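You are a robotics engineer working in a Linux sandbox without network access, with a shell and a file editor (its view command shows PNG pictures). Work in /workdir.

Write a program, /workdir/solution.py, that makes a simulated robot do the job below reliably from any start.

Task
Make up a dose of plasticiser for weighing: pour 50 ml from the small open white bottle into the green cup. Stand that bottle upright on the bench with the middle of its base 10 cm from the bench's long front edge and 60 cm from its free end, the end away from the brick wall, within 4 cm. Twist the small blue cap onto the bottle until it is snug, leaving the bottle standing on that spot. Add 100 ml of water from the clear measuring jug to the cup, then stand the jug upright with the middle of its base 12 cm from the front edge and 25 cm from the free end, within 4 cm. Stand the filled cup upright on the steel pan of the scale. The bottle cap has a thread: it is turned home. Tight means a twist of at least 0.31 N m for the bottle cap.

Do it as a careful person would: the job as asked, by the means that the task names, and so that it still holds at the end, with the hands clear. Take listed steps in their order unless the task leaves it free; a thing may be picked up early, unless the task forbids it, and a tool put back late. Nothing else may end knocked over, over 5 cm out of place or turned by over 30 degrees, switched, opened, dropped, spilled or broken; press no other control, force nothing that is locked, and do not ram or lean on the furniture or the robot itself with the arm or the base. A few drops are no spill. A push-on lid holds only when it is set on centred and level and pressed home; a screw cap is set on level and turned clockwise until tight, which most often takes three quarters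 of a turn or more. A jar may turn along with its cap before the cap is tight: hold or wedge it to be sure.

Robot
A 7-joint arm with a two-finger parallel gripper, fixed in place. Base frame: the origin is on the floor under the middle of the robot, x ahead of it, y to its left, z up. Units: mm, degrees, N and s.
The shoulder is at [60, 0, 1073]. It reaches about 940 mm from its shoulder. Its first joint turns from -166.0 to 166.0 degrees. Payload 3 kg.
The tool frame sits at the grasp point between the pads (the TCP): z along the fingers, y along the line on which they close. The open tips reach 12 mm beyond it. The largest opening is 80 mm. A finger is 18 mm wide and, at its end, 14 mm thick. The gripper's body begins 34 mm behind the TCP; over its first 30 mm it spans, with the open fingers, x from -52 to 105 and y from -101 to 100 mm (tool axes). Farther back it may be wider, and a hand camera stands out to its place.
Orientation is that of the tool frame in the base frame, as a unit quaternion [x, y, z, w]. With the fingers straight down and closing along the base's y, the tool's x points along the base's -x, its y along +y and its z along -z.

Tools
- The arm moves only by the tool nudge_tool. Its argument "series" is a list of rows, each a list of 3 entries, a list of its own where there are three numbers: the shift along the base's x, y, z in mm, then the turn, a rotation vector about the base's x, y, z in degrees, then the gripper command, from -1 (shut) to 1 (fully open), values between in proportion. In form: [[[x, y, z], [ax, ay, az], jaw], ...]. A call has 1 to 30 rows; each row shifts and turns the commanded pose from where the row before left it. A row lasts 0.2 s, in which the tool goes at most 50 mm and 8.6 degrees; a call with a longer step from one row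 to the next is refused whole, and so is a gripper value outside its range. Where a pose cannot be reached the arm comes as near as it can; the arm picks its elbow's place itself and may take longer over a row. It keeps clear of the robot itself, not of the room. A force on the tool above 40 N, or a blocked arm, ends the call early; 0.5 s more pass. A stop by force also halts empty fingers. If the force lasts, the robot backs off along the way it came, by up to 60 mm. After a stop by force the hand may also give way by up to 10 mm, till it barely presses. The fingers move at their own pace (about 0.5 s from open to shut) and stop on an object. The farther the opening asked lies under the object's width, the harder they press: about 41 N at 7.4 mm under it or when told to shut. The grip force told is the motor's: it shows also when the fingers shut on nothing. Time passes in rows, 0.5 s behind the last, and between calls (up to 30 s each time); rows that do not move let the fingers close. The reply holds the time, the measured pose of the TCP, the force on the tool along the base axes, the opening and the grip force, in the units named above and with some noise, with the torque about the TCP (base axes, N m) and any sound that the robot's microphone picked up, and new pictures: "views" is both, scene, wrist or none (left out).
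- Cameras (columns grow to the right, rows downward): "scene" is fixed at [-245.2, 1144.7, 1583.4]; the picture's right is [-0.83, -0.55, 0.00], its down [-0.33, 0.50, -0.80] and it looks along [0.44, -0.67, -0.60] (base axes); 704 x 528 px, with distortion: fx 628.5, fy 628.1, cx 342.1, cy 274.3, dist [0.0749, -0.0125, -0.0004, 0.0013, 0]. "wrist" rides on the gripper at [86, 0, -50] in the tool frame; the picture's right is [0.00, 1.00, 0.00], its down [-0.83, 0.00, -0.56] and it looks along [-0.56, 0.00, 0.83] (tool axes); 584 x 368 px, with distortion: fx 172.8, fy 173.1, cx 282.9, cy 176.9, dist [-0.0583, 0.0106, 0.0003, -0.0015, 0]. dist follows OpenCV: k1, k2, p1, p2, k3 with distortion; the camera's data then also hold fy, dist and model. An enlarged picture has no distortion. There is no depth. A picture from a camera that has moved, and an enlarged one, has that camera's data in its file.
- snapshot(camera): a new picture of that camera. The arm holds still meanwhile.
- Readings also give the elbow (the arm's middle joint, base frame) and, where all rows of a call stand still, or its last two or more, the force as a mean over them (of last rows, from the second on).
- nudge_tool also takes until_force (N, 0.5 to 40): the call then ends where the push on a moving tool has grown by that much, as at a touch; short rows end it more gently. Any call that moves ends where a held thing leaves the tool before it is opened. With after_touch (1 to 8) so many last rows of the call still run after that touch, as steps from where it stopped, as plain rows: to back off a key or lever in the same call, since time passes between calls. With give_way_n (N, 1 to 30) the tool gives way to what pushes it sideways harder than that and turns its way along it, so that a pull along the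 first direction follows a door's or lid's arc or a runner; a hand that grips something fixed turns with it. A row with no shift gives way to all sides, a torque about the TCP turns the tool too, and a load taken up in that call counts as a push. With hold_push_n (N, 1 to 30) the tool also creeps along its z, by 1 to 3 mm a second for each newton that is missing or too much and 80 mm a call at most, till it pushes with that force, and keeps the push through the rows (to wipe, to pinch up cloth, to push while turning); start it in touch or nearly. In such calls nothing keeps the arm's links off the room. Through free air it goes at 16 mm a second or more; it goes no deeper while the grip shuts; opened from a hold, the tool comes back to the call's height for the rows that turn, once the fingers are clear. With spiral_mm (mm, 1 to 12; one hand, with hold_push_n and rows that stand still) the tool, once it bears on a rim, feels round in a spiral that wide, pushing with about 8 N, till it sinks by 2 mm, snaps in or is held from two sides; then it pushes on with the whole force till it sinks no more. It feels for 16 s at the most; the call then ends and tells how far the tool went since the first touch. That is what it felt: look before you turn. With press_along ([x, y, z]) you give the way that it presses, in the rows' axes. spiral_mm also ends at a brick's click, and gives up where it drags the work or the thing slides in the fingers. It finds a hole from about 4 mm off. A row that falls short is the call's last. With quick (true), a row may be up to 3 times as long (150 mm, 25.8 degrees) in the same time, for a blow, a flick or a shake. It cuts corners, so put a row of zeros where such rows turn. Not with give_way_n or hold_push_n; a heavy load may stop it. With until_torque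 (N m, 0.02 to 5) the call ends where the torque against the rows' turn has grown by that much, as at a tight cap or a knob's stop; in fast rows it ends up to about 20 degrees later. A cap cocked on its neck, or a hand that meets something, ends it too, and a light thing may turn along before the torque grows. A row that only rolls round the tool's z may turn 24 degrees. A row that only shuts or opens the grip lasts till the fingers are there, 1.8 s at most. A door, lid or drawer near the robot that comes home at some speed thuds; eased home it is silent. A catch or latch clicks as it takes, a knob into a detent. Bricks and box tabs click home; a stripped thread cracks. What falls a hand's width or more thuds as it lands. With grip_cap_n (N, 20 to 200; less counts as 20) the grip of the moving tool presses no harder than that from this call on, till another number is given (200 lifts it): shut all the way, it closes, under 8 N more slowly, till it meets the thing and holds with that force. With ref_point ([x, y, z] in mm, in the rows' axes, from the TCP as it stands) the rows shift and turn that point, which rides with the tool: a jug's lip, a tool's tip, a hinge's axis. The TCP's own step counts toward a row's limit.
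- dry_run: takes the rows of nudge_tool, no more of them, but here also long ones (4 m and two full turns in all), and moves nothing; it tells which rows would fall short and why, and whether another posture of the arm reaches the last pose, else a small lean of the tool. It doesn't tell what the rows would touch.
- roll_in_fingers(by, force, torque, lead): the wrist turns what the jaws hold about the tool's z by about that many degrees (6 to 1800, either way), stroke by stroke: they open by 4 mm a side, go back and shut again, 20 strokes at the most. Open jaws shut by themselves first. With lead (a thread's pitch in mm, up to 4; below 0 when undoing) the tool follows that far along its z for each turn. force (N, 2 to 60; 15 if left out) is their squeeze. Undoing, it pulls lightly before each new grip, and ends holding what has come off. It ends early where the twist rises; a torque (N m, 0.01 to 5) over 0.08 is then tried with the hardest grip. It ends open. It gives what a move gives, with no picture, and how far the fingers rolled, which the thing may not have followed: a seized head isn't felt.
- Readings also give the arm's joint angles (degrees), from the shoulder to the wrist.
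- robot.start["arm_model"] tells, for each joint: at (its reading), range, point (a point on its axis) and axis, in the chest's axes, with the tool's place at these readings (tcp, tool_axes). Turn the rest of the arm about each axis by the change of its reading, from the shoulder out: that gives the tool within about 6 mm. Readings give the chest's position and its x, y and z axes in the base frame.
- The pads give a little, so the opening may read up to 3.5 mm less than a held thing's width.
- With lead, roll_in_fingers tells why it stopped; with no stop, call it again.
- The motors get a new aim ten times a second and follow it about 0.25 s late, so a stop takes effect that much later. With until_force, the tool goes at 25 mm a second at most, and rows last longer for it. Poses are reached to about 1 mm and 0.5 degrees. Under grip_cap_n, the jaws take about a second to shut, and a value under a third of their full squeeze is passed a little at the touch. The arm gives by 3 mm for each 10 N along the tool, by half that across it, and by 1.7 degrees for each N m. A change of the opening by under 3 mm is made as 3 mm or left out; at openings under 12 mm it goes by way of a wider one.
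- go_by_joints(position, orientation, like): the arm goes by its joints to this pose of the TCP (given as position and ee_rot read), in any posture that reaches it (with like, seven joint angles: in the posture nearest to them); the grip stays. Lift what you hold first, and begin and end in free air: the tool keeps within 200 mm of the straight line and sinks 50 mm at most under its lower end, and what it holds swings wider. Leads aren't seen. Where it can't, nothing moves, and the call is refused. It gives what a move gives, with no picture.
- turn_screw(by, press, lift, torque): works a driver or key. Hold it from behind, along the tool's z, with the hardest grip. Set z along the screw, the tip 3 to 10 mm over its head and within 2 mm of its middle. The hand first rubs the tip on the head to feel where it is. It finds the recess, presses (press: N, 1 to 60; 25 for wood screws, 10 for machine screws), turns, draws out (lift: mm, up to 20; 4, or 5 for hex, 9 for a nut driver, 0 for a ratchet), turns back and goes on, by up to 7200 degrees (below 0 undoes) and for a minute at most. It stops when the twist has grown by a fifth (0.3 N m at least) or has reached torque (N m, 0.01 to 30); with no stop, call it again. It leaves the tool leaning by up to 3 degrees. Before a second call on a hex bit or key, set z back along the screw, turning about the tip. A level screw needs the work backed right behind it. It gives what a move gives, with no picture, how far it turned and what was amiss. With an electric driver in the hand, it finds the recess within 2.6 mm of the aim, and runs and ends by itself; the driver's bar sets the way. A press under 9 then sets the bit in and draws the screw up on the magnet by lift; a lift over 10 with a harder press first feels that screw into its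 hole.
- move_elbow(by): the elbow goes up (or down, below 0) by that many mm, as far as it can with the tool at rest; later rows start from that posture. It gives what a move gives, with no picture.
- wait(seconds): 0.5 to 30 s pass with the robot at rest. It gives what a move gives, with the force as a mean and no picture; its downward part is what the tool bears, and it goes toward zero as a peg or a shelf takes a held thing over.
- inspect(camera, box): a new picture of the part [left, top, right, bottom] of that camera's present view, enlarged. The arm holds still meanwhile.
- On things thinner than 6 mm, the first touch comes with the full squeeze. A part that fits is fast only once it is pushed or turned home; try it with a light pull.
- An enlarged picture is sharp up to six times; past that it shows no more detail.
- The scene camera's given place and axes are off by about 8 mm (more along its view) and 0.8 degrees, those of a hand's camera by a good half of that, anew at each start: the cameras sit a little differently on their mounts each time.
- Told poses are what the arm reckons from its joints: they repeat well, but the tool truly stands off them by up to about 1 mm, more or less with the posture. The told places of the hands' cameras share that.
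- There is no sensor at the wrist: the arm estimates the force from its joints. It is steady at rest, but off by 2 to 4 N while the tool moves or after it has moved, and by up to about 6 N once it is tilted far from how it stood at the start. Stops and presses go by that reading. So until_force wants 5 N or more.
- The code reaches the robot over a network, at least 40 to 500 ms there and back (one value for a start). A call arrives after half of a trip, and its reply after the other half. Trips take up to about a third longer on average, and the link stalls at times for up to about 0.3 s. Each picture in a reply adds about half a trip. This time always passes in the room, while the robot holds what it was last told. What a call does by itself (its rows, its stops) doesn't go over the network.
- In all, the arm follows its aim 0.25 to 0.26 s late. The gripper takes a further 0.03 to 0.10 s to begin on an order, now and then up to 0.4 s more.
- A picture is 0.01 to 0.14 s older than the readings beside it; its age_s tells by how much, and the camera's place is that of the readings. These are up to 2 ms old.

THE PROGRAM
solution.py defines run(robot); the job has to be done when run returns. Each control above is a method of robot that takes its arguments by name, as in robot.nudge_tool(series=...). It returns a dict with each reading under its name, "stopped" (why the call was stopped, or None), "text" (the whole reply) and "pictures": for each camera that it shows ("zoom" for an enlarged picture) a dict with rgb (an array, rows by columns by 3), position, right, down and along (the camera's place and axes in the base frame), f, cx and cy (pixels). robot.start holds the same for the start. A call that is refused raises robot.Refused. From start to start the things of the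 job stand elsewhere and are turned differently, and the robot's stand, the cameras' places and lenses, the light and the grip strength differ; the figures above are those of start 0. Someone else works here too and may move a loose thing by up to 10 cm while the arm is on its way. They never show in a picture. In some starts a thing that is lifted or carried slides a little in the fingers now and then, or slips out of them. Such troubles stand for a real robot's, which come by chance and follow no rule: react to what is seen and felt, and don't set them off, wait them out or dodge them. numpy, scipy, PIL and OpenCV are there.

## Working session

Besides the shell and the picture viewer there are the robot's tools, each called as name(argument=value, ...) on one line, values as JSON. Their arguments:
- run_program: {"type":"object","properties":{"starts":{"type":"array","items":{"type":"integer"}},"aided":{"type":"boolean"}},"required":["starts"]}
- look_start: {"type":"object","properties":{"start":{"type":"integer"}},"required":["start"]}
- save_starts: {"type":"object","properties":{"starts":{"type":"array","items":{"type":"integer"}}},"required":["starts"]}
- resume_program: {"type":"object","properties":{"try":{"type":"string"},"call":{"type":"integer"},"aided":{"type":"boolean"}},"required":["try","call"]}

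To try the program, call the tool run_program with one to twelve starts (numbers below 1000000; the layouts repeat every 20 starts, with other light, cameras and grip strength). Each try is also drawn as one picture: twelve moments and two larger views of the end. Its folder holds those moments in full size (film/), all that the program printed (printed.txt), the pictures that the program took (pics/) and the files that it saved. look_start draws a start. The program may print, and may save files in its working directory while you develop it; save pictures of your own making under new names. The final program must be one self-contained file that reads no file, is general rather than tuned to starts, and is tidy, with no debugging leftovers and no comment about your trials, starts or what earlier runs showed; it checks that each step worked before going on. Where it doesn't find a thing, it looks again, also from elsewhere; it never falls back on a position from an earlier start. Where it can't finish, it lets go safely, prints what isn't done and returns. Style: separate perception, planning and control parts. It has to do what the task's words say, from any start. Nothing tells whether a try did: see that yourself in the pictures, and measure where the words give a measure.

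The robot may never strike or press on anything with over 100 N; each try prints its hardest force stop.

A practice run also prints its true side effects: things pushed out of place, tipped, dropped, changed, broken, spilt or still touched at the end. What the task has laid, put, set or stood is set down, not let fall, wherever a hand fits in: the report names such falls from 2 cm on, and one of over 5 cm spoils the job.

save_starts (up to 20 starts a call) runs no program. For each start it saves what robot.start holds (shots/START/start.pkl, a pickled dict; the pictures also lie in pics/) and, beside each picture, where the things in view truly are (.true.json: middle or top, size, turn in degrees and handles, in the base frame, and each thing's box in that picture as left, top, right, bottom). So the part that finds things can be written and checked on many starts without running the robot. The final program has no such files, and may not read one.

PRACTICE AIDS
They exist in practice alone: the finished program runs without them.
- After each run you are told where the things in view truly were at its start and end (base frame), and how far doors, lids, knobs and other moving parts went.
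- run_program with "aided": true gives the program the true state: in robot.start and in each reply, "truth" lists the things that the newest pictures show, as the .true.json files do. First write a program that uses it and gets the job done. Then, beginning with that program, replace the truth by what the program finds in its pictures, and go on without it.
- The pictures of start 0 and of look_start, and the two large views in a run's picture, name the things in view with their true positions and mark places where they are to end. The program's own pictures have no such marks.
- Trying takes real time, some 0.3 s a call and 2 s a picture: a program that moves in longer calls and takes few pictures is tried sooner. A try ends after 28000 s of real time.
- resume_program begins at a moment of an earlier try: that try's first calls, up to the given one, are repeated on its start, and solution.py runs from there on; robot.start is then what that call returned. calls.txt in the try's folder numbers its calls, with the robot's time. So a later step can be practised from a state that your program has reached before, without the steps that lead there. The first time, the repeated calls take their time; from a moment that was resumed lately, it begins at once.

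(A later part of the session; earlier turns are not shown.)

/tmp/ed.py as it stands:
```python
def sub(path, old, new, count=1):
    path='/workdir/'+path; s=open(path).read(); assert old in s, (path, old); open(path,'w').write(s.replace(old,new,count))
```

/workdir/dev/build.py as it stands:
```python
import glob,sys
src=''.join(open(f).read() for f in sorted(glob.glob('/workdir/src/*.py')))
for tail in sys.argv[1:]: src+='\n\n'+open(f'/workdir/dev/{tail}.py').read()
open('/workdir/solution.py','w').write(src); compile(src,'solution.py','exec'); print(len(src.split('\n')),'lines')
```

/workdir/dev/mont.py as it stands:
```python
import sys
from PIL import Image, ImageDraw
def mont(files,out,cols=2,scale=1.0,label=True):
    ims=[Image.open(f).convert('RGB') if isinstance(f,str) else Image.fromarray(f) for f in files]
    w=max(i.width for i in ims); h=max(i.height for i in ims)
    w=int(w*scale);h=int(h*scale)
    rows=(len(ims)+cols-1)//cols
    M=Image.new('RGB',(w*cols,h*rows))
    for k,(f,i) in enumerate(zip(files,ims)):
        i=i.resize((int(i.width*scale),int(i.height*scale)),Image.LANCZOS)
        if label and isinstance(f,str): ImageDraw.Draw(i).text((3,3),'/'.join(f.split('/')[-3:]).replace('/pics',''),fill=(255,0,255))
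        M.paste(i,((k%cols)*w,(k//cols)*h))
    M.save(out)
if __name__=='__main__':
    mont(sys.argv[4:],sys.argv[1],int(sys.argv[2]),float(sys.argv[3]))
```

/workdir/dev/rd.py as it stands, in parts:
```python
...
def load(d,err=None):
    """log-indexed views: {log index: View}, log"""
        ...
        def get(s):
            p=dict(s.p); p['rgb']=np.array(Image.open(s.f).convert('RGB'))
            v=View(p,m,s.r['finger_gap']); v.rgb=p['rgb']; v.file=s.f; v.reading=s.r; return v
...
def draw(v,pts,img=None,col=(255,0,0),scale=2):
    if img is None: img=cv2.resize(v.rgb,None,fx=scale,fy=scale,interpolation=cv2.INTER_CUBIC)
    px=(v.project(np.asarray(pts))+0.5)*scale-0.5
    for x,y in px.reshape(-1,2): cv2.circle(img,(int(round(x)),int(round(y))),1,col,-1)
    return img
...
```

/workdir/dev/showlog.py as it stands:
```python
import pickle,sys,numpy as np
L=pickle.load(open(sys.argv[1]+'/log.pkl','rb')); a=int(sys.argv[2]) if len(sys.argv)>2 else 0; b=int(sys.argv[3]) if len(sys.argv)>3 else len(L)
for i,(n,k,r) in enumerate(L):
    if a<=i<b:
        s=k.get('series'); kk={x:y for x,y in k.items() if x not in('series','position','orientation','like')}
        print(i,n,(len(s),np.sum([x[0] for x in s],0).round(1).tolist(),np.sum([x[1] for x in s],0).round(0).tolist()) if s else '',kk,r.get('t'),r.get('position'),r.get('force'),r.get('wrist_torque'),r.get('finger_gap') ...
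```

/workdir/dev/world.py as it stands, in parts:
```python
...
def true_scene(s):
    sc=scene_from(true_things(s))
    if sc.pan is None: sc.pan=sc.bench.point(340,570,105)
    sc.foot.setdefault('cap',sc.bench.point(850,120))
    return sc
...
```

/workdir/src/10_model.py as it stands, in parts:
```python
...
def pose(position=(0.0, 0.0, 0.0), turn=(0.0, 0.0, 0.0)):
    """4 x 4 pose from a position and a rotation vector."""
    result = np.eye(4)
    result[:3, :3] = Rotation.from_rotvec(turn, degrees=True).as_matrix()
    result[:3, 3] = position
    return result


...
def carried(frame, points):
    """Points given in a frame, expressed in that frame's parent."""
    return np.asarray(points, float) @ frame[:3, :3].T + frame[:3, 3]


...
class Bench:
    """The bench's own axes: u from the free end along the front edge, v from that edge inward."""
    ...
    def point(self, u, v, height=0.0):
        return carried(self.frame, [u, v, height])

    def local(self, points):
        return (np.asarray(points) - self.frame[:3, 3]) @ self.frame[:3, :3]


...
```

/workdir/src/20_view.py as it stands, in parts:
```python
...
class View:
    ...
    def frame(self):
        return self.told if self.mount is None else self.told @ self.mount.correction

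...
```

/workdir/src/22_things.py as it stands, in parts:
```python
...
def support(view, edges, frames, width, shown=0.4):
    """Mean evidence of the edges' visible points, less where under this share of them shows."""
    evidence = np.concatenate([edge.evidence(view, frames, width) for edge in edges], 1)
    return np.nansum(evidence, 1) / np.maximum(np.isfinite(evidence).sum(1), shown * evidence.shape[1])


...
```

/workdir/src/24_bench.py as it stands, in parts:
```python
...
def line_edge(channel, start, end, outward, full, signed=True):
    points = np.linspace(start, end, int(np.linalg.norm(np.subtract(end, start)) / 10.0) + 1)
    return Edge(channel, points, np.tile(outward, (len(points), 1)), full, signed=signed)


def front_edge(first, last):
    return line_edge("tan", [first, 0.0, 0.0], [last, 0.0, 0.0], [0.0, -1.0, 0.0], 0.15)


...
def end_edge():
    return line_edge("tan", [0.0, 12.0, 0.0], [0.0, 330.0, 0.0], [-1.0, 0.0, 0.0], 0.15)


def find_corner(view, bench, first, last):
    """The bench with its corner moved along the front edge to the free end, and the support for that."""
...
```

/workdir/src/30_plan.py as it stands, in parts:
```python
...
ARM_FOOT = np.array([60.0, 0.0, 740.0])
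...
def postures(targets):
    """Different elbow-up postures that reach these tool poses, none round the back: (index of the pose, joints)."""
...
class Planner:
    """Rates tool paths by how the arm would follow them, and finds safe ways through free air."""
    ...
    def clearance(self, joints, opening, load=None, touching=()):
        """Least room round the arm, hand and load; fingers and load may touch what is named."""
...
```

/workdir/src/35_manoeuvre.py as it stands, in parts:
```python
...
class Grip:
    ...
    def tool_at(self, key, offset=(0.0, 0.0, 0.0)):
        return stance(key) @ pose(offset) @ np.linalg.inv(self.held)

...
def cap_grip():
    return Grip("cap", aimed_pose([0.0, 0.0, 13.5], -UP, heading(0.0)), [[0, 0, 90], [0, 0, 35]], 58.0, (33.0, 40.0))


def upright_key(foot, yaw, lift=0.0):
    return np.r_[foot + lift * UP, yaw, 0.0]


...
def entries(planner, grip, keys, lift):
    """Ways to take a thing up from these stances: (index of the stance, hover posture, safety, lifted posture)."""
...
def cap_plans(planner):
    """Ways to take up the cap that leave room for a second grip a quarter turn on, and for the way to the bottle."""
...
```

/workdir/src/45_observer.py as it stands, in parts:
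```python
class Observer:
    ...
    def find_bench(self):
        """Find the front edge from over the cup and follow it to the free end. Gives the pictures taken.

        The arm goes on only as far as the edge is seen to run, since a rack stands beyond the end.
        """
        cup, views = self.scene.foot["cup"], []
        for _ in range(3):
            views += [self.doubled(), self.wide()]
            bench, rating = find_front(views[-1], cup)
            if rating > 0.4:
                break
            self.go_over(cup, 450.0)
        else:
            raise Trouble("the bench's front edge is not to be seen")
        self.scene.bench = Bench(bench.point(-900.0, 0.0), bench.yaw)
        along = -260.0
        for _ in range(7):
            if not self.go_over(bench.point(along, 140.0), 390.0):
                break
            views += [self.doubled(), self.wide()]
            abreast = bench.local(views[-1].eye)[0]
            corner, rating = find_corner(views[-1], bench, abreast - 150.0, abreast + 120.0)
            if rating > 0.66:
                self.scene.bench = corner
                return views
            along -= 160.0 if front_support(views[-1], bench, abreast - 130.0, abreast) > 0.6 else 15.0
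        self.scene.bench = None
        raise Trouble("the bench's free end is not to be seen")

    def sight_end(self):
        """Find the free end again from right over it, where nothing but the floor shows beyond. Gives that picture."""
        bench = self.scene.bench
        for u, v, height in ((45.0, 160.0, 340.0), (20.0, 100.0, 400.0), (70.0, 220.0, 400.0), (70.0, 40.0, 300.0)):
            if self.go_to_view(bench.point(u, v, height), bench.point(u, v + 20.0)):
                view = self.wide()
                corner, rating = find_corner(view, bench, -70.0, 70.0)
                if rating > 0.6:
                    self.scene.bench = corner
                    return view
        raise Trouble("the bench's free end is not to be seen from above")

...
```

run_program(starts=[75,44], aided=true)

```text
start 75: the program ran to its end; ended at 52 s after 35 calls; force stops 0; side effects: none; picture: runs/037_start75/film.png
truly, at the start (base frame, mm): plasticiser bottle middle [438.0, 156.0, 932.0], turned -45.0 degrees; mixing cup middle [209.0, 320.0, 893.0], turned -144.0 degrees; front of the bench top [559.0, 64.0, 850.0], turned -45.0 degrees; measuring jug middle [82.0, 462.0, 922.0], turned 105.0 degrees; bench scale pan top [460.0, 757.0, 955.0], turned -45.0 degrees; bottle cap middle [502.0, 78.0, 858.0], turned -45.0 degrees
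truly, at the end (base frame, mm): plasticiser bottle middle [438.0, 156.0, 932.0], turned -45.0 degrees; mixing cup middle [209.0, 320.0, 893.0], turned -144.0 degrees; front of the bench top [559.0, 64.0, 850.0], turned -45.0 degrees; measuring jug middle [82.0, 462.0, 922.0], turned 105.0 degrees; bench scale pan top [460.0, 757.0, 955.0], turned -45.0 degrees; scrubbing brush middle [245.0, 603.0, 892.0], turned -43.0 degrees; masonry sponge middle [368.0, 481.0, 873.0]; bench scale tare button middle [386.0, 599.0, 914.0], slid to -0.0 (shut 0.0, open 2.0)
truly, parts that move: bench scale tare button slides from 0 (shut) to 2 (open) mm: -0 at the start, -0 to -0 on the way, -0 at the end; mortar pump slides from 0 (shut) to 35 (open) mm: -0 at the start, -0 to -0 on the way, -0 at the end; spray bottle trigger turns from 0 (shut) to 20 (open) degrees: -0 at the start, -0 to -0 on the way, -0 at the end
corner [-23. 458.] 0.2 eye 6.0 | on 0.79 | corner [-172.  609.] 0.93 eye 58.0 | corner [-172.  609.] 0.81 eye 42.0 | 
[-172.  605.] -44.8 t 52

start 44: the program ran to its end; ended at 66 s after 45 calls; force stops 0; side effects: none; picture: runs/037_start44/film.png
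truly, at the start (base frame, mm): plasticiser bottle middle [365.0, -534.0, 932.0], turned -48.0 degrees; mixing cup middle [328.0, -280.0, 893.0], turned -90.0 degrees; front of the bench top [340.0, -700.0, 850.0], turned -90.0 degrees; measuring jug middle [334.0, -143.0, 922.0], turned 8.0 degrees; bench scale pan top [768.0, -140.0, 955.0], turned -90.0 degrees; masonry sponge middle [508.0, -270.0, 873.0]; scrubbing brush middle [508.0, -97.0, 892.0], turned -88.0 degrees; bench scale tare button middle [604.0, -200.0, 914.0], slid to -0.0 (shut 0.0, open 2.0); mortar dropping middle [508.0, -400.0, 861.0], turned 10.0 degrees
truly, at the end (base frame, mm): plasticiser bottle middle [365.0, -534.0, 932.0], turned -48.0 degrees; mixing cup middle [328.0, -280.0, 893.0], turned -90.0 degrees; front of the bench top [340.0, -700.0, 850.0], turned -90.0 degrees; measuring jug middle [334.0, -143.0, 922.0], turned 8.0 degrees; bench scale pan top [768.0, -140.0, 955.0], turned -90.0 degrees; scrubbing brush middle [508.0, -97.0, 892.0], turned -88.0 degrees; masonry sponge middle [508.0, -270.0, 873.0]; bench scale tare button middle [604.0, -200.0, 914.0], slid to -0.0 (shut 0.0, open 2.0); mortar dropping middle [508.0, -400.0, 861.0], turned 10.0 degrees
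truly, parts that move: bench scale tare button slides from 0 (shut) to 2 (open) mm: -0 at the start, -0 to -0 on the way, -0 at the end; mortar pump slides from 0 (shut) to 35 (open) mm: -0 at the start, -0 to -0 on the way, -0 at the end; power isolator turns from -90 (shut) to 0 (open) degrees: 0 at the start, 0 to 0 on the way, 0 at the end
corner [204.  89.] 0.36 eye 108.0 | on 0.89 | corner [203. 195.] 0.64 eye 54.0 | on 0.42 | corner [203. 197.] 0.65 eye 42.0 | on 0.35 | corner [203. 199.] 0.83 eye 28.0 | corner [203. 201.] 0.81 eye 49.0 | 
[205. 201.] -89.5 t 65
```

```bash
cd /workdir && python3 - <<'E'
import sys; sys.path.insert(0,'dev')
from rd import *
from mont import mont
ims=[]
for d,s in (('runs/036_start44',44),('runs/036_start69',69),('runs/036_start21',21),('runs/036_start75',75)):
    V,L,m=load(d); B=true_scene(s).bench
    for i in sorted(V):
        if L[i][0]=='snapshot' and i<24:
            v=V[i].get(); e=B.local(v.eye)
            if e[0]<100:
                b,r=find_corner(v,B,-70,70)
                f=b.frame[None]
                print(d,i,e.round(),round(r,2),support(v,[end_edge()],f,7.0).round(2),support(v,[front_edge(10,150)],f,7.0).round(2),support(v,[front_edge(-150,-10)],f,7.0).round(2))
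                if r<0.72: ims.append(draw(v,carried(b.frame,end_edge().points),scale=1))
mont(ims[:6],'/tmp/a.png',2,1.0)
E
```

```text
runs/036_start44 15 [ 58. 133. 390.] 0.71 [0.47] [0.87] [-0.13]
runs/036_start44 18 [ 43. 133. 390.] 0.7 [0.46] [0.87] [-0.04]
runs/036_start44 22 [ 28. 134. 389.] 0.79 [0.59] [0.75] [-0.04]
runs/036_start69 12 [ 63. 130. 389.] 0.81 [0.59] [0.85] [-0.14]
runs/036_start69 15 [ 48. 130. 389.] 0.73 [0.59] [0.57] [-0.05]
runs/036_start69 17 [ 50. 149. 339.] 0.85 [0.61] [0.91] [0.06]
runs/036_start21 11 [ 28. 122. 390.] 0.66 [0.66] [0.09] [-0.01]
runs/036_start21 13 [ 51. 143. 340.] 0.77 [0.69] [0.37] [-0.22]
runs/036_start75 13 [ 57. 137. 389.] 0.9 [0.71] [0.71] [-0.12]
runs/036_start75 18 [ 44. 157. 340.] 0.88 [0.7] [0.81] [0.1]
```

View /tmp/a.png

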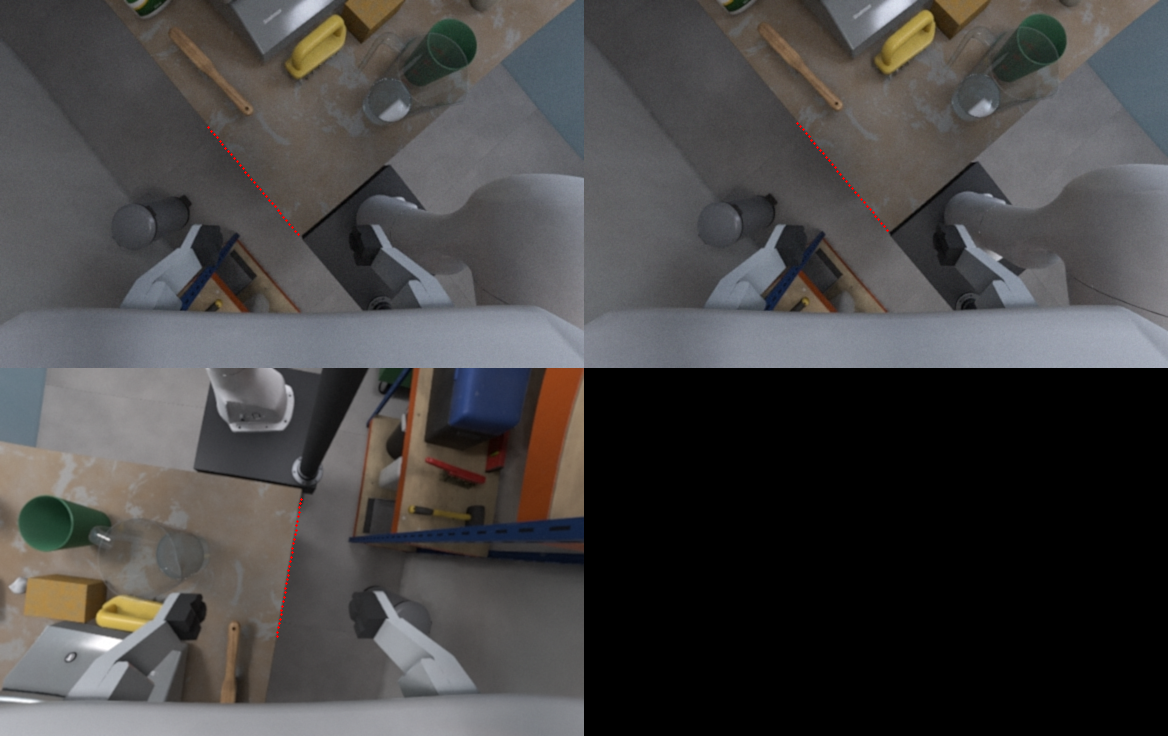

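```bash
cd /workdir && cat > /tmp/ce2.py <<'E'
import sys,os; sys.path.insert(0,'/workdir/dev')
from rd import *
data=[]
for d in sorted(glob.glob('/workdir/runs/0[23]*_start*')):
    if not os.path.exists(d+'/log.pkl'): continue
    try: V,L,m=load(d)
    except Exception as e: continue
    s=int(d.split('start')[1]); B=true_scene(s).bench
    if L[0][2]['t']>0: continue
    for i in sorted(V):
        if L[i][0]=='snapshot' and i<=24:
            try: v=V[i].get()
            except Exception: continue
            e=B.local(v.eye)
            if v.frame[2,2]>-0.95 or e[0]<-100 or e[0]>520: continue
            # the bench as the program has it: the front edge from the picture
            best=max(((support(v,[front_edge(max(e[0]-100,10),e[0]+250)],(B.frame@pose([0,k,0]))[None],5.0)[0],k) for k in range(-20,13,2)))
            data.append((d[-11:],e[0],v,Bench(B.point(0,best[1]),B.yaw),B))
print(len(data))
def rate(v,b,first,last,full,width,light):
    frames=np.array([b.frame@pose([u,0,0]) for u in np.arange(first,last,2.)])
    ed=[line_edge('tan',[0,12,0],[0,330,0],[-1,0,0],full)]
    r=support(v,ed,frames,width)
    if light: r=(1-light)*r+light*support(v,[line_edge('light',[0,12,0],[0,330,0],[-1,0,0],0.15)],frames,width)
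    r=r+0.3*support(v,[front_edge(10,150)],frames,7.)-0.3*np.maximum(support(v,[front_edge(-150,-10)],frames,7.),0)
    r=np.convolve(r,np.ones(5)/5,'same'); return first+2*np.argmax(r),r.max()
for full,width,light in ((.15,7,0),(.1,7,0),(.07,7,0),(.15,7,.4),(.1,7,.4),(.1,5,.5),(.1,7,.6)):
    T=[];F=[]
    for n,e,v,b,B in data:
        u,r=rate(v,b,e-150,e+120,full,width,light)
        (T if e<130 else F if e>165 else []).append((r,round(u),n,round(e)))
    T.sort();F.sort()
    print(full,width,light,'true',len(T),np.round([t[0] for t in T[:5]],2),'err',max(abs(t[1]) for t in T),'false',len(F),[(round(f[0],2),f[3]) for f in F[-4:]],'false<330',round(max(f[0] for f in F if f[3]<330),2))
E
python3 /tmp/ce2.py
```

```text
192
0.15 7 0 true 35 [0.7  0.7  0.71 0.72 0.72] err 11 false 156 [(np.float64(0.56), 483), (np.float64(0.56), 483), (np.float64(0.56), 484), (np.float64(0.57), 483)] false<330 0.46
0.1 7 0 true 35 [0.81 0.82 0.83 0.84 0.84] err 11 false 156 [(np.float64(0.64), 485), (np.float64(0.64), 484), (np.float64(0.64), 483), (np.float64(0.65), 483)] false<330 0.51
0.07 7 0 true 35 [0.9  0.91 0.92 0.93 0.94] err 11 false 156 [(np.float64(0.71), 484), (np.float64(0.71), 485), (np.float64(0.71), 483), (np.float64(0.72), 483)] false<330 0.55
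0.15 7 0.4 true 35 [0.8  0.81 0.82 0.82 0.83] err 11 false 156 [(np.float64(0.5), 483), (np.float64(0.5), 484), (np.float64(0.5), 484), (np.float64(0.51), 483)] false<330 0.4
0.1 7 0.4 true 35 [0.88 0.88 0.89 0.9  0.9 ] err 11 false 156 [(np.float64(0.52), 483), (np.float64(0.52), 484), (np.float64(0.52), 484), (np.float64(0.52), 483)] false<330 0.43
0.1 5 0.5 true 35 [0.83 0.84 0.84 0.85 0.85] err 9 false 156 [(np.float64(0.48), 484), (np.float64(0.48), 483), (np.float64(0.48), 484), (np.float64(0.48), 483)] false<330 0.39
0.1 7 0.6 true 35 [0.9  0.91 0.93 0.93 0.94] err 9 false 156 [(np.float64(0.53), 484), (np.float64(0.53), 484), (np.float64(0.53), 483), (np.float64(0.54), 483)] false<330 0.42
```

```bash
cd /workdir && python3 - <<'E'
import sys; sys.path.insert(0,'/tmp')
from ed import sub
sub('src/24_bench.py','''[-1.0, 0.0, 0.0], 0.15)''','''[-1.0, 0.0, 0.0], 0.08)''')
sub('src/45_observer.py','''            if rating > 0.66:''','''            if rating > 0.68:''')
sub('src/45_observer.py','''                if rating > 0.6:
                    self.scene.bench = corner
                    return view''','''                if rating > 0.62:
                    self.scene.bench = corner
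                    return view''')
E
python3 dev/build.py tail_log; cat > dev/verify.py <<'E'
"""Spots against the truth from a run's printed result: verify.py 'front x y yaw' 'bottle x y' 'jug x y turned' 'cup x y' 'pan x y'"""
import sys,re,numpy as np
def h(a): return np.array([np.cos(np.radians(a)),np.sin(np.radians(a))])
def check(front,bottle,jug,cup,pan):
    u,v=h(front[2]),h(front[2]+90); c=np.array(front[:2])-900*u-130*v
    loc=lambda p: np.array([(np.array(p)-c)@u,(np.array(p)-c)@v])
    return dict(bottle=(loc(bottle)-[600,100]).round(),jug=(loc(np.array(jug[:2])-14.3*h(jug[2]))-[250,120]).round(),cup=(loc(cup)-loc(pan)).round())
E
ls runs/033_start80; cat runs/033_start80/printed.txt
```

```text
2330 lines
calls.txt
film
film.png
log.pkl
mount.npy
notes.txt
pics
printed.txt
solution.py
state.pkl
Done: find the bench and the things.
Mishap: the bottle no longer sits as it was gripped.
Done: pour the plasticiser (53 ml).
Done: stand the bottle on its spot (1 mm off).
Done: cap the bottle (0.33 N m, 3 mm off).
Done: add the water (99 ml).
Done: stand the jug on its spot (4 mm off).
Done: stand the cup on the scale (40 mm from the pan's middle).
Done: check that all is in place (bottle 3 mm off, jug 4 mm off).
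```

run_program(starts=[81,82,83,84,85,86])

```text
start 81: the program ran to its end; ended at 996 s after 507 calls; force stops 2, the hardest at 40 N; side effects: none; picture: runs/038_start81/film.png
truly, at the start (base frame, mm): plasticiser bottle middle [594.0, 405.0, 932.0], turned 170.0 degrees; mixing cup middle [307.0, 422.0, 893.0], turned -81.0 degrees; front of the bench top [750.0, 390.0, 850.0], turned 0.0 degrees; measuring jug middle [89.0, 440.0, 922.0], turned -15.0 degrees; bench scale pan top [190.0, 842.0, 955.0], turned 0.0 degrees; scrubbing brush middle [147.0, 582.0, 892.0], turned 2.0 degrees; bench scale tare button middle [250.0, 678.0, 914.0], slid to -0.0 (shut 0.0, open 2.0); masonry sponge middle [320.0, 582.0, 873.0]; bench scale middle [190.0, 822.0, 1060.0], turned 0.0 degrees; wire brush middle [-65.0, 697.0, 870.0], turned 93.0 degrees; mortar dropping middle [450.0, 582.0, 861.0], turned 100.0 degrees
truly, at the end (base frame, mm): plasticiser bottle middle [456.0, 365.0, 932.0], turned -90.0 degrees; mixing cup middle [188.0, 836.0, 998.0], turned 69.0 degrees; front of the bench top [750.0, 390.0, 850.0], turned 0.0 degrees; measuring jug middle [115.0, 370.0, 922.0], turned -22.0 degrees; bench scale pan top [190.0, 842.0, 955.0], turned 0.0 degrees; scrubbing brush middle [147.0, 582.0, 892.0], turned 2.0 degrees; bottle cap middle [456.0, 365.0, 1010.0], turned -73.0 degrees; masonry sponge middle [320.0, 582.0, 873.0]; bench scale tare button middle [250.0, 678.0, 914.0], slid to -0.0 (shut 0.0, open 2.0)
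truly, parts that move: bench scale tare button slides from 0 (shut) to 2 (open) mm: -0 at the start, -0 to -0 on the way, -0 at the end; spray bottle trigger turns from 0 (shut) to 20 (open) degrees: -0 at the start, -0 to -0 on the way, -0 at the end; mortar pump slides from 0 (shut) to 35 (open) mm: -0 at the start, -0 to -0 on the way, -0 at the end; power isolator turns from -90 (shut) to 0 (open) degrees: 0 at the start, 0 to 0 on the way, 0 at the end; belt direction switch turns from -40 (shut) to 40 (open) degrees: 40 at the start, 40 to 40 on the way, 40 at the end; stop button slides from 0 (shut) to 5 (open) mm: -0 at the start, -0 to -0 on the way, -0 at the end; start button slides from 0 (shut) to 5 (open) mm: -0 at the start, -0 to -0 on the way, -0 at the end; belt speed dial turns from -60 (shut) to 60 (open) degrees: 0 at the start, 0 to 0 on the way, 0 at the end
Done: find the bench and the things.
Mishap: the bottle no longer sits as it was gripped.
Mishap: the bottle no longer sits as it was gripped.
Mishap: the level in the cup is not to be seen.
Done: pour the plasticiser (52 ml).
Done: stand the bottle on its spot (4 mm off).
Done: cap the bottle (0.43 N m, 9 mm off).
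Done: add the water (102 ml).
Done: stand the jug on its spot (2 mm off).
Done: stand the cup on the scale (3 mm from the pan's middle).
Done: check that all is in place (bottle 8 mm off, jug 3 mm off).

start 82: the program ran to its end; ended at 1228 s after 568 calls; force stops 0; side effects: none; picture: runs/038_start82/film.png
truly, at the start (base frame, mm): plasticiser bottle middle [563.0, 386.0, 932.0], turned 70.0 degrees; mixing cup middle [275.0, 475.0, 893.0], turned 173.0 degrees; front of the bench top [700.0, 390.0, 850.0], turned 0.0 degrees; measuring jug middle [83.0, 441.0, 922.0], turned -43.0 degrees; bench scale pan top [140.0, 854.0, 955.0], turned 0.0 degrees
truly, at the end (base frame, mm): plasticiser bottle middle [391.0, 372.0, 932.0], turned 106.0 degrees; mixing cup middle [137.0, 832.0, 998.0], turned -127.0 degrees; front of the bench top [700.0, 390.0, 850.0], turned 0.0 degrees; measuring jug middle [62.0, 367.0, 922.0], turned -45.0 degrees; scrubbing brush middle [97.0, 594.0, 892.0], turned 2.0 degrees; bottle cap middle [391.0, 372.0, 1010.0], turned -66.0 degrees; bench scale tare button middle [200.0, 690.0, 914.0], slid to -0.0 (shut 0.0, open 2.0); masonry sponge middle [270.0, 594.0, 873.0]; wire brush middle [-115.0, 709.0, 870.0], turned 93.0 degrees
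truly, parts that move: bench scale tare button slides from 0 (shut) to 2 (open) mm: -0 at the start, -0 to -0 on the way, -0 at the end; power isolator turns from -90 (shut) to 0 (open) degrees: 0 at the start, 0 to 0 on the way, 0 at the end; mortar pump slides from 0 (shut) to 35 (open) mm: -0 at the start, -0 to -0 on the way, -0 at the end; belt direction switch turns from -40 (shut) to 40 (open) degrees: 40 at the start, 40 to 40 on the way, 40 at the end; start button slides from 0 (shut) to 5 (open) mm: -0 at the start, -0 to -0 on the way, -0 at the end; stop button slides from 0 (shut) to 5 (open) mm: -0 at the start, -0 to -0 on the way, -0 at the end; belt speed dial turns from -60 (shut) to 60 (open) degrees: 0 at the start, 0 to 0 on the way, 0 at the end; agitator switch turns from -40 (shut) to 40 (open) degrees: -40 at the start, -40 to -40 on the way, -40 at the end
Done: find the bench and the things.
Mishap: the bottle no longer sits as it was gripped.
Mishap: the bottle slipped out of the fingers.
Mishap: the bottle no longer sits as it was gripped.
Mishap: the bottle no longer sits as it was gripped.
Mishap: the bottle no longer sits as it was gripped.
Done: pour the plasticiser (56 ml).
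Done: stand the bottle on its spot (2 mm off).
Done: cap the bottle (0.36 N m, 13 mm off).
Mishap: the jug slipped out of the fingers.
Done: add the water (98 ml).
Done: stand the jug on its spot (3 mm off).
Done: stand the cup on the scale (20 mm from the pan's middle).
Done: check that all is in place (bottle 15 mm off, jug 2 mm off).

start 83: the program ran to its end; ended at 357 s after 207 calls; force stops 0; side effects: none; picture: runs/038_start83/film.png
truly, at the start (base frame, mm): plasticiser bottle middle [600.0, 450.0, 932.0], turned 0.0 degrees; mixing cup middle [330.0, 450.0, 893.0], turned 0.0 degrees; front of the bench top [750.0, 440.0, 850.0], turned 0.0 degrees; measuring jug middle [185.0, 450.0, 922.0], turned 0.0 degrees; bench scale pan top [190.0, 890.0, 955.0], turned 0.0 degrees
truly, at the end (base frame, mm): plasticiser bottle middle [451.0, 409.0, 932.0], turned 31.0 degrees; mixing cup middle [330.0, 450.0, 893.0], turned 0.0 degrees; front of the bench top [750.0, 440.0, 850.0], turned 0.0 degrees; measuring jug middle [185.0, 450.0, 922.0], turned 0.0 degrees; bench scale pan top [190.0, 890.0, 955.0], turned 0.0 degrees; bottle cap middle [700.0, 440.0, 858.0], turned 0.0 degrees; half brick middle [570.0, 665.0, 878.0], turned 8.0 degrees; face brick middle [760.0, 675.0, 878.0], turned -4.0 degrees; jointing iron middle [693.0, 785.0, 864.0], turned 178.0 degrees; belt direction switch middle [635.0, 887.0, 990.0], turned to 40.0 degrees (shut -40.0, open 40.0); belt speed dial middle [710.0, 887.0, 990.0], turned to 0.0 degrees (shut -60.0, open 60.0)
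truly, parts that move: bench scale tare button slides from 0 (shut) to 2 (open) mm: -0 at the start, -0 to -0 on the way, -0 at the end; mortar pump slides from 0 (shut) to 35 (open) mm: -0 at the start, -0 to -0 on the way, -0 at the end; power isolator turns from -90 (shut) to 0 (open) degrees: 0 at the start, 0 to 0 on the way, 0 at the end; belt direction switch turns from -40 (shut) to 40 (open) degrees: 40 at the start, 40 to 40 on the way, 40 at the end; stop button slides from 0 (shut) to 5 (open) mm: -0 at the start, -0 to -0 on the way, -0 at the end; belt speed dial turns from -60 (shut) to 60 (open) degrees: 0 at the start, 0 to 0 on the way, 0 at the end
Done: find the bench and the things.
Done: pour the plasticiser (49 ml).
Done: stand the bottle on its spot (2 mm off).
Mishap: the cap could not be taken up.
Mishap: the cap could not be taken up.
Mishap: the cap could not be taken up.
Mishap: the cap could not be taken up.
Mishap: the cap could not be taken up.
Not done: cap the bottle; add the water; stand the jug on its spot; stand the cup on the scale; check that all is in place.

start 84: the program ran to its end; ended at 475 s after 248 calls; force stops 0; side effects: none; picture: runs/038_start84/film.png
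truly, at the start (base frame, mm): plasticiser bottle middle [365.0, -534.0, 932.0], turned -48.0 degrees; mixing cup middle [328.0, -280.0, 893.0], turned -90.0 degrees; front of the bench top [340.0, -700.0, 850.0], turned -90.0 degrees; measuring jug middle [334.0, -143.0, 922.0], turned 8.0 degrees; bench scale pan top [768.0, -140.0, 955.0], turned -90.0 degrees; bottle cap middle [318.0, -650.0, 858.0], turned -90.0 degrees; mortar dropping middle [508.0, -400.0, 861.0], turned 10.0 degrees
truly, at the end (base frame, mm): plasticiser bottle middle [310.0, -401.0, 932.0], turned -32.0 degrees; mixing cup middle [328.0, -280.0, 893.0], turned -90.0 degrees; front of the bench top [340.0, -700.0, 850.0], turned -90.0 degrees; measuring jug middle [334.0, -143.0, 922.0], turned 8.0 degrees; bench scale pan top [768.0, -140.0, 955.0], turned -90.0 degrees; half brick middle [543.0, -520.0, 878.0], turned -82.0 degrees; bottle cap middle [393.0, -662.0, 858.0], turned -103.0 degrees; face brick middle [553.0, -710.0, 878.0], turned -94.0 degrees; belt direction switch middle [787.0, -585.0, 990.0], turned to 40.0 degrees (shut -40.0, open 40.0); belt speed dial middle [787.0, -660.0, 990.0], turned to 0.0 degrees (shut -60.0, open 60.0); mortar dropping middle [508.0, -400.0, 861.0], turned 10.0 degrees; jointing iron middle [663.0, -643.0, 864.0], turned 88.0 degrees; power isolator middle [788.0, -510.0, 990.0], turned to 0.0 degrees (shut -90.0, open 0.0); agitator switch middle [787.0, -735.0, 990.0], turned to -40.0 degrees (shut -40.0, open 40.0); count reset button middle [793.0, -640.0, 905.0], slid to -0.0 (shut 0.0, open 5.0); stop button middle [793.0, -575.0, 905.0], slid to -0.0 (shut 0.0, open 5.0)
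truly, parts that move: bench scale tare button slides from 0 (shut) to 2 (open) mm: -0 at the start, -0 to -0 on the way, -0 at the end; power isolator turns from -90 (shut) to 0 (open) degrees: 0 at the start, 0 to 0 on the way, 0 at the end; mortar pump slides from 0 (shut) to 35 (open) mm: -0 at the start, -0 to -0 on the way, -0 at the end; belt direction switch turns from -40 (shut) to 40 (open) degrees: 40 at the start, 40 to 40 on the way, 40 at the end; start button slides from 0 (shut) to 5 (open) mm: -0 at the start, -0 to -0 on the way, -0 at the end; belt speed dial turns from -60 (shut) to 60 (open) degrees: 0 at the start, 0 to 0 on the way, 0 at the end; stop button slides from 0 (shut) to 5 (open) mm: -0 at the start, -0 to -0 on the way, -0 at the end; agitator switch turns from -40 (shut) to 40 (open) degrees: -40 at the start, -40 to -40 on the way, -40 at the end
Done: find the bench and the things.
Done: pour the plasticiser (47 ml).
Done: stand the bottle on its spot (1 mm off).
Mishap: the cap slipped out of the fingers.
Mishap: the cap could not be taken up.
Mishap: the cap could not be taken up.
Mishap: the cap could not be taken up.
Mishap: the cap could not be taken up.
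Mishap: the cap could not be taken up.
Not done: cap the bottle; add the water; stand the jug on its spot; stand the cup on the scale; check that all is in place.

start 85: the program ran to its end; ended at 804 s after 410 calls; force stops 1, the hardest at 40 N; side effects: none; picture: runs/038_start85/film.png
truly, at the start (base frame, mm): plasticiser bottle middle [547.0, 440.0, 932.0], turned 10.0 degrees; mixing cup middle [280.0, 426.0, 893.0], turned 0.0 degrees; front of the bench top [700.0, 440.0, 850.0], turned 0.0 degrees; measuring jug middle [144.0, 438.0, 922.0], turned -96.0 degrees; bench scale pan top [140.0, 866.0, 955.0], turned 0.0 degrees; scrubbing brush middle [97.0, 606.0, 892.0], turned 2.0 degrees; masonry sponge middle [270.0, 606.0, 873.0]; bench scale tare button middle [200.0, 702.0, 914.0], slid to -0.0 (shut 0.0, open 2.0)
truly, at the end (base frame, mm): plasticiser bottle middle [403.0, 417.0, 932.0], turned -75.0 degrees; mixing cup middle [139.0, 840.0, 998.0], turned 120.0 degrees; front of the bench top [700.0, 440.0, 850.0], turned 0.0 degrees; measuring jug middle [31.0, 427.0, 922.0], turned 179.0 degrees; bench scale pan top [140.0, 866.0, 955.0], turned 0.0 degrees; scrubbing brush middle [97.0, 606.0, 892.0], turned 2.0 degrees; bench scale tare button middle [200.0, 702.0, 914.0], slid to -0.0 (shut 0.0, open 2.0); masonry sponge middle [270.0, 606.0, 873.0]; bottle cap middle [403.0, 417.0, 1010.0], turned 86.0 degrees; wire brush middle [-115.0, 721.0, 870.0], turned 93.0 degrees
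truly, parts that move: bench scale tare button slides from 0 (shut) to 2 (open) mm: -0 at the start, -0 to -0 on the way, -0 at the end; spray bottle trigger turns from 0 (shut) to 20 (open) degrees: -0 at the start, -0 to -0 on the way, -0 at the end; power isolator turns from -90 (shut) to 0 (open) degrees: 0 at the start, 0 to 0 on the way, 0 at the end; belt direction switch turns from -40 (shut) to 40 (open) degrees: 40 at the start, 40 to 40 on the way, 40 at the end; start button slides from 0 (shut) to 5 (open) mm: -0 at the start, -0 to -0 on the way, -0 at the end; mortar pump slides from 0 (shut) to 35 (open) mm: -0 at the start, -0 to -0 on the way, -0 at the end; belt speed dial turns from -60 (shut) to 60 (open) degrees: 0 at the start, 0 to 0 on the way, 0 at the end; stop button slides from 0 (shut) to 5 (open) mm: -0 at the start, -0 to -0 on the way, -0 at the end
Done: find the bench and the things.
Mishap: the level in the cup is not to be seen.
Mishap: the bottle no longer sits as it was gripped.
Done: pour the plasticiser (48 ml).
Done: stand the bottle on its spot (3 mm off).
Done: cap the bottle (0.42 N m, 10 mm off).
Done: add the water (97 ml).
Done: stand the jug on its spot (5 mm off).
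Done: stand the cup on the scale (23 mm from the pan's middle).
Done: check that all is in place (bottle 10 mm off, jug 5 mm off).

start 86: the program ran to its end; ended at 775 s after 412 calls; force stops 2, the hardest at 40 N; side effects: none; picture: runs/038_start86/film.png
truly, at the start (base frame, mm): plasticiser bottle middle [484.0, 329.0, 932.0], turned -120.0 degrees; mixing cup middle [230.0, 340.0, 893.0], turned 0.0 degrees; front of the bench top [650.0, 340.0, 850.0], turned 0.0 degrees; measuring jug middle [85.0, 340.0, 922.0], turned 0.0 degrees; bench scale pan top [90.0, 780.0, 955.0], turned 0.0 degrees; masonry sponge middle [220.0, 520.0, 873.0]; mortar dropping middle [350.0, 520.0, 861.0], turned 100.0 degrees; bench scale tare button middle [150.0, 616.0, 914.0], slid to -0.0 (shut 0.0, open 2.0); half brick middle [470.0, 555.0, 878.0], turned 8.0 degrees; scrubbing brush middle [47.0, 520.0, 892.0], turned 2.0 degrees
truly, at the end (base frame, mm): plasticiser bottle middle [350.0, 316.0, 932.0], turned 37.0 degrees; mixing cup middle [85.0, 778.0, 998.0], turned 149.0 degrees; front of the bench top [650.0, 340.0, 850.0], turned 0.0 degrees; measuring jug middle [9.0, 342.0, 922.0], turned 42.0 degrees; bench scale pan top [90.0, 780.0, 955.0], turned 0.0 degrees; scrubbing brush middle [47.0, 520.0, 892.0], turned 2.0 degrees; masonry sponge middle [220.0, 520.0, 873.0]; bench scale tare button middle [150.0, 616.0, 914.0], slid to -0.0 (shut 0.0, open 2.0)
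truly, parts that move: bench scale tare button slides from 0 (shut) to 2 (open) mm: -0 at the start, -0 to -0 on the way, -0 at the end; mortar pump slides from 0 (shut) to 35 (open) mm: -0 at the start, -0 to -0 on the way, -0 at the end; power isolator turns from -90 (shut) to 0 (open) degrees: 0 at the start, 0 to 0 on the way, 0 at the end; belt direction switch turns from -40 (shut) to 40 (open) degrees: 40 at the start, 40 to 40 on the way, 40 at the end; start button slides from 0 (shut) to 5 (open) mm: -0 at the start, -0 to -0 on the way, -0 at the end; stop button slides from 0 (shut) to 5 (open) mm: -0 at the start, -0 to -0 on the way, -0 at the end; belt speed dial turns from -60 (shut) to 60 (open) degrees: 0 at the start, 0 to 0 on the way, 0 at the end; agitator switch turns from -40 (shut) to 40 (open) degrees: -40 at the start, -40 to -40 on the way, -40 at the end
Done: find the bench and the things.
Done: pour the plasticiser (50 ml).
Done: stand the bottle on its spot (1 mm off).
Done: cap the bottle (0.32 N m, 6 mm off).
Done: add the water (100 ml).
Done: stand the jug on its spot (4 mm off).
Done: stand the cup on the scale (3 mm from the pan's middle).
Done: check that all is in place (bottle 7 mm off, jug 5 mm off).
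```

```bash
cd /workdir; grep -n -A45 "STEP 2 mm" runs/038_start83/notes.txt | head -70; echo ======; grep -A70 "STEP 1 mm" runs/038_start84/notes.txt | head -90
```

```text
45:115 STEP 2 mm off t 245.3
46-119  fit cap [0.7 0.3] 0.0 0.72
47-120 plan None
48-122  fit cap [0.1 0. ] 0.0 0.72
49-123 plan None
50-127  fit cap [-1.   0.1] 0.0 0.73
51-128 plan None
52-130  fit cap [0.2 0.1] 0.0 0.74
53-131 plan None
54-135  fit bottle [1.7 0.6] 0.0 0.86
55-137  fit cap [ 0.8 -0.1] 0.0 0.73
56-138 plan None
57-140  fit cap [-0.5 -0.2] 0.0 0.72
58-141 plan None
59-145  fit cap [-0.2  0.3] 0.0 0.74
60-146 plan None
61-148  fit cap [ 0.  -0.1] 0.0 0.74
62-149 plan None
63-153  fit bottle [0.6 0. ] 0.0 0.86
64-156  fit cap [ 0.7 -0.1] 0.0 0.73
65-157 plan None
66-159  fit cap [ 0.1 -0.1] 0.0 0.73
67-160 plan None
68-164  fit cap [-0.8  0.3] 0.0 0.74
69-165 plan None
70-167  fit cap [0.1 0. ] 0.0 0.74
71-168 plan None
72-172  fit bottle [-0.1 -0.2] 0.0 0.86
73-175  fit cap [ 0.9 -0.2] 0.0 0.73
74-176 plan None
75-178  fit cap [-0.1 -0.1] 0.0 0.73
76-179 plan None
77-183  fit cap [-0.9  0.4] 0.0 0.73
78-184 plan None
79-186  fit cap [0.2 0. ] 0.0 0.74
80-187 plan None
81-191  fit bottle [-0.4  0.4] 0.0 0.86
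82-194  fit cap [ 0.7 -0.2] 0.0 0.73
83-195 plan None
84-197  fit cap [-0.1 -0.1] 0.0 0.73
85-198 plan None
86-202  fit cap [-0.9  0.2] 0.0 0.74
87-203 plan None
88-205  fit cap [ 0.3 -0.2] 0.0 0.74
89-206 plan None
======
113 STEP 1 mm off t 258.7
117  fit cap [ 0.1 -0.1] 0.0 0.71
121 plan ('cap', np.float64(1.0), array([ 0., -0., 14.]), np.float64(75.0))
123  fit cap [-0.9  0.1] 0.0 0.77
125  fit cap [0.2 0.1] 0.0 0.8
129 held cap [-1.4 -1.5  1.4 -0.6] 0.87 0.32
135 close cap True 36.6 28.4
137 HEARD thud
137 STOP stopped in row 4: the held thing left the tool; the commanded pose is now the measured one [1.2, 0.8, 0.7]
142  fit bottle [ 0.6 -1.4] 0.0 0.86
145  fit cap [-9.  -1.4] 0.0 0.02
147  fit cap [-0.7  0.9] 0.0 0.75
151  fit cap [ 0.1 -0.6] 0.0 0.72
152 plan None
156  fit cap [0.1 0.9] 0.0 0.71
157 plan None
161  fit cap [-0.2 -0.9] 0.0 0.73
162 plan None
166  fit cap [0.2 0.7] 0.0 0.71
167 plan None
171  fit bottle [-0.7  0.6] 0.0 0.89
175  fit cap [-0.7 -0.6] 0.0 0.71
176 plan None
181  fit cap [ 0.7 -0.2] 0.0 0.72
182 plan None
186  fit cap [0.1 0.9] 0.0 0.72
187 plan None
189  fit cap [0.  0.1] 0.0 0.72
190 plan None
194  fit bottle [ 1.2 -0.3] 0.0 0.88
197  fit cap [-0.2 -0.9] 0.0 0.72
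198 plan None
200  fit cap [-0.4  0.2] 0.0 0.72
201 plan None
205  fit cap [0.7 0.5] 0.0 0.72
206 plan None
208  fit cap [-0.1  0.3] 0.0 0.72
209 plan None
213  fit bottle [-0.7  0.5] 0.0 0.88
216  fit cap [-0.3 -0.7] 0.0 0.71
217 plan None
219  fit cap [ 0.1 -0.1] 0.0 0.71
220 plan None
224  fit cap [-0.1  0.7] 0.0 0.72
225 plan None
227  fit cap [-0.1 -0.3] 0.0 0.72
228 plan None
232  fit bottle [ 0.7 -0.9] 0.0 0.88
235  fit cap [-0.1 -0.6] 0.0 0.71
236 plan None
238  fit cap [ 0.  -0.2] 0.0 0.72
239 plan None
243  fit cap [0.2 1.1] 0.0 0.72
244 plan None
246  fit cap [ 0.3 -0.1] 0.0 0.71
247 plan None
```

```bash
cd /workdir && python3 dev/showlog.py runs/038_start84 130 153; python3 - <<'E'
import sys; sys.path.insert(0,'dev')
from rd import *
from mont import mont
V,L,m=load('runs/038_start84')
mont([V[i].f for i in (117,147,151,156)],'/tmp/a.png',2,0.8)
E
```

```text
130 nudge_tool (2, [0.0, 0.0, 0.0], [0.0, 0.0, 0.0]) {} 285.7 [318.1, -649.7, 864.2] [1.2, 1.0, 1.2] [-0.11, 0.29, 0.02] 42.2 
131 nudge_tool (2, [0.0, 0.0, 0.0], [0.0, 0.0, 0.0]) {} 287.4 [318.1, -649.7, 864.2] [1.1, 1.0, 1.1] [-0.11, 0.29, 0.02] 58.1 
132 nudge_tool (15, [0.0, 0.0, 25.0], [0.0, 0.0, 90.0]) {} 291.2 [317.9, -650.4, 889.2] [2.0, 1.2, -1.5] [-0.28, 0.45, 0.02] 58.1 
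133 nudge_tool (7, [0.0, 0.0, -25.0], [0.0, 0.0, 0.0]) {} 293.5 [318.1, -650.5, 864.3] [2.0, 0.3, 1.0] [-0.3, 0.39, 0.16] 58.1 
134 nudge_tool (2, [0.0, 0.0, 0.0], [0.0, 0.0, 0.0]) {} 294.9 [318.2, -650.5, 864.5] [2.0, 0.4, 1.0] [-0.31, 0.39, 0.17] 36.6 
135 nudge_tool (5, [0.0, 0.0, 12.0], [0.0, 0.0, 0.0]) {} 296.8 [318.2, -650.4, 876.1] [1.5, 0.3, -0.8] [-0.24, 0.2, -0.1] 36.6 
136 nudge_tool (15, [0.0, 0.0, 198.0], [0.0, 0.0, 0.0]) {} 300.6 [318.0, -649.6, 1073.9] [0.4, 1.5, -0.3] [-0.31, 0.23, -0.11] 36.6 
137 nudge_tool (13, [-8.0, 249.1, 0.0], [0.0, 0.0, 0.0]) {} 302.2 [316.8, -602.5, 1073.2] [1.2, 0.8, 0.7] [-0.16, 0.36, -0.14] 0.0 stopped in row 4: the held thing left th
138 nudge_tool (2, [0.0, 0.0, 0.0], [0.0, 0.0, 0.0]) {} 303.8 [316.9, -602.7, 1073.6] [1.8, 0.6, 0.9] [-0.14, 0.35, -0.11] 30.0 
139 nudge_tool (7, [0.2, 0.1, 70.0], [0.0, 0.0, 0.0]) {} 306.1 [316.3, -602.7, 1142.8] [1.8, 1.1, -0.2] [-0.18, 0.33, -0.04] 30.0 
140 go_by_joints  {} 308.3 [306.7, -523.9, 1127.8] [0.4, -1.1, -0.5] [-0.15, 0.08, -0.22] 30.0 
141 go_by_joints  {} 310.3 [302.5, -442.7, 1130.4] [0.9, -0.4, 0.3] [-0.17, 0.14, 0.17] 30.0 
142 inspect  {'camera': 'wrist', 'box': [237, 136, 334, 215]} None None None None None 
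143 go_by_joints  {} 313.5 [289.3, -516.0, 1100.5] [0.0, 1.7, 0.3] [-0.27, 0.28, 0.03] 30.0 
144 go_by_joints  {} 316.1 [338.4, -564.7, 1130.3] [0.2, 2.3, -0.3] [-0.29, 0.45, -0.08] 30.0 
145 inspect  {'camera': 'wrist', 'box': [236, 144, 333, 205]} None None None None None 
146 snapshot  {'camera': 'wrist'} None None None None None 
147 inspect  {'camera': 'wrist', 'box': [188, 137, 286, 199]} None None None None None 
148 go_by_joints  {} 320.3 [340.5, -590.4, 1117.8] [1.2, 1.0, 0.6] [-0.16, 0.38, 0.1] 30.0 
149 go_by_joints  {} 322.9 [350.5, -619.9, 1107.0] [1.4, 0.2, 0.8] [-0.27, 0.32, -0.09] 30.0 
150 go_by_joints  {} 325.4 [350.4, -661.7, 1130.8] [1.5, -0.6, -0.6] [-0.18, 0.17, -0.06] 30.0 
151 inspect  {'camera': 'wrist', 'box': [236, 145, 333, 206]} None None None None None 
152 snapshot  {'camera': 'wrist'} None None None None None 
```

View /tmp/a.png

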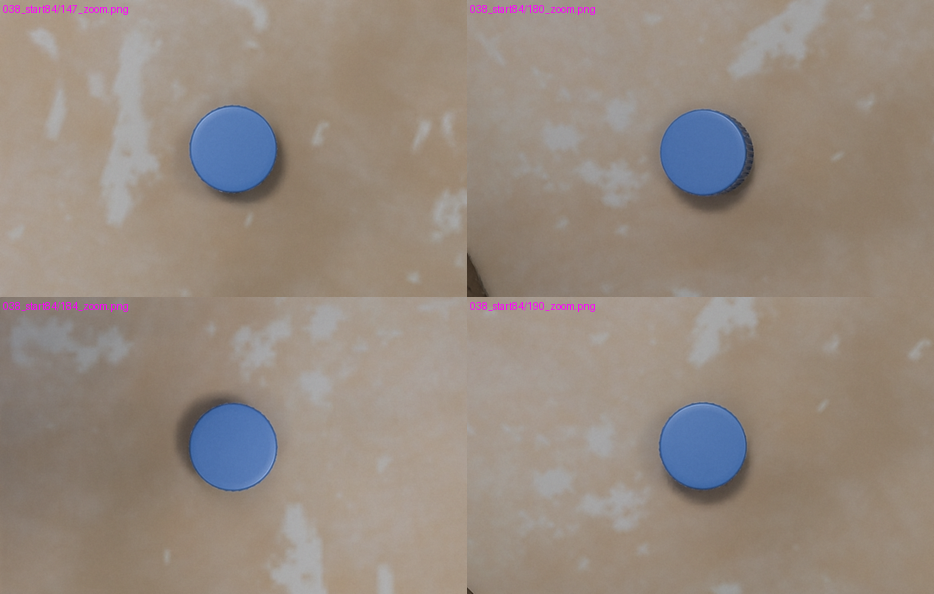

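```bash
cd /workdir && cat dev/lib.py | head -20; cat > /tmp/cp.py <<'E'
import sys; sys.path.insert(0,'/workdir/dev')
from rd import *
for s,cap in ((3,None),(4,[393,-662,850])):
    S=true_scene(s); S.foot['bottle']=S.bench.point(600,100)
    if cap: S.foot['cap']=np.array(cap,float)
    P=Planner(S); foot=S.foot['cap']; print(s,S.bench.local(foot).round(),np.hypot(*(foot-ARM_FOOT)[:2]).round(),[round(p.merit,2) for p in cap_plans(P)])
    yaws,grip=np.arange(0,360,15.),cap_grip()
    index,hover,safety,joints=entries(P,grip,[upright_key(foot,y) for y in yaws],25.)
    print(len(index),safety.round(2).max(), 'j4 hover',np.degrees(hover[:,3]).round().max(),'lifted',np.degrees(joints[:,3]).round().max())
    for lift in (0,90,210):
        i,q=postures(np.array([grip.tool_at(upright_key(foot,y,lift)) for y in yaws])); print(lift,len(i),len(i) and np.degrees(q[:,3]).max().round(), len(i) and P.clearance(q,58,touching=('cap','bench')).max().round())
for s in range(20):
    S=true_scene(s); S.foot['bottle']=S.bench.point(600,100); P=Planner(S); print(s,np.hypot(*(S.foot['cap']-ARM_FOOT)[:2]).round(),[round(p.merit,2) for p in cap_plans(P)][:1],end='; ')
E
python3 /tmp/cp.py
```

```text
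import glob
for _f in sorted(glob.glob('/workdir/src/*.py')): exec(compile(open(_f).read(),_f,'exec'))
3 [850. 120.   0.] 771.0 [np.float64(0.55), np.float64(0.54), np.float64(0.53), np.float64(0.52)]
86 1.0 j4 hover 60.0 lifted 63.0
0 86 63.0 45.0
90 86 60.0 131.0
210 86 41.0 196.0
4 [862. 183.   0.] 741.0 [np.float64(-0.38), np.float64(-0.39), np.float64(-0.39), np.float64(-0.4)]
87 1.0 j4 hover 74.0 lifted 76.0
0 86 77.0 29.0
90 87 74.0 75.0
210 86 62.0 167.0
0 730.0 [np.float64(1.0)]; 1 744.0 [np.float64(1.0)]; 2 702.0 [np.float64(1.0)]; 3 771.0 [np.float64(0.55)]; 4 704.0 [np.float64(1.0)]; 5 730.0 [np.float64(1.0)]; 6 633.0 [np.float64(1.0)]; 7 771.0 [np.float64(0.55)]; 8 730.0 [np.float64(1.0)]; 9 666.0 [np.float64(1.0)]; 10 720.0 [np.float64(1.0)]; 11 627.0 [np.float64(1.0)]; 12 744.0 [np.float64(1.0)]; 13 730.0 [np.float64(1.0)]; 14 730.0 [np.float64(1.0)]; 15 466.0 [np.float64(1.0)]; 16 702.0 [np.float64(1.0)]; 17 730.0 [np.float64(1.0)]; 18 702.0 [np.float64(1.0)]; 19 720.0 [np.float64(1.0)]; 
```

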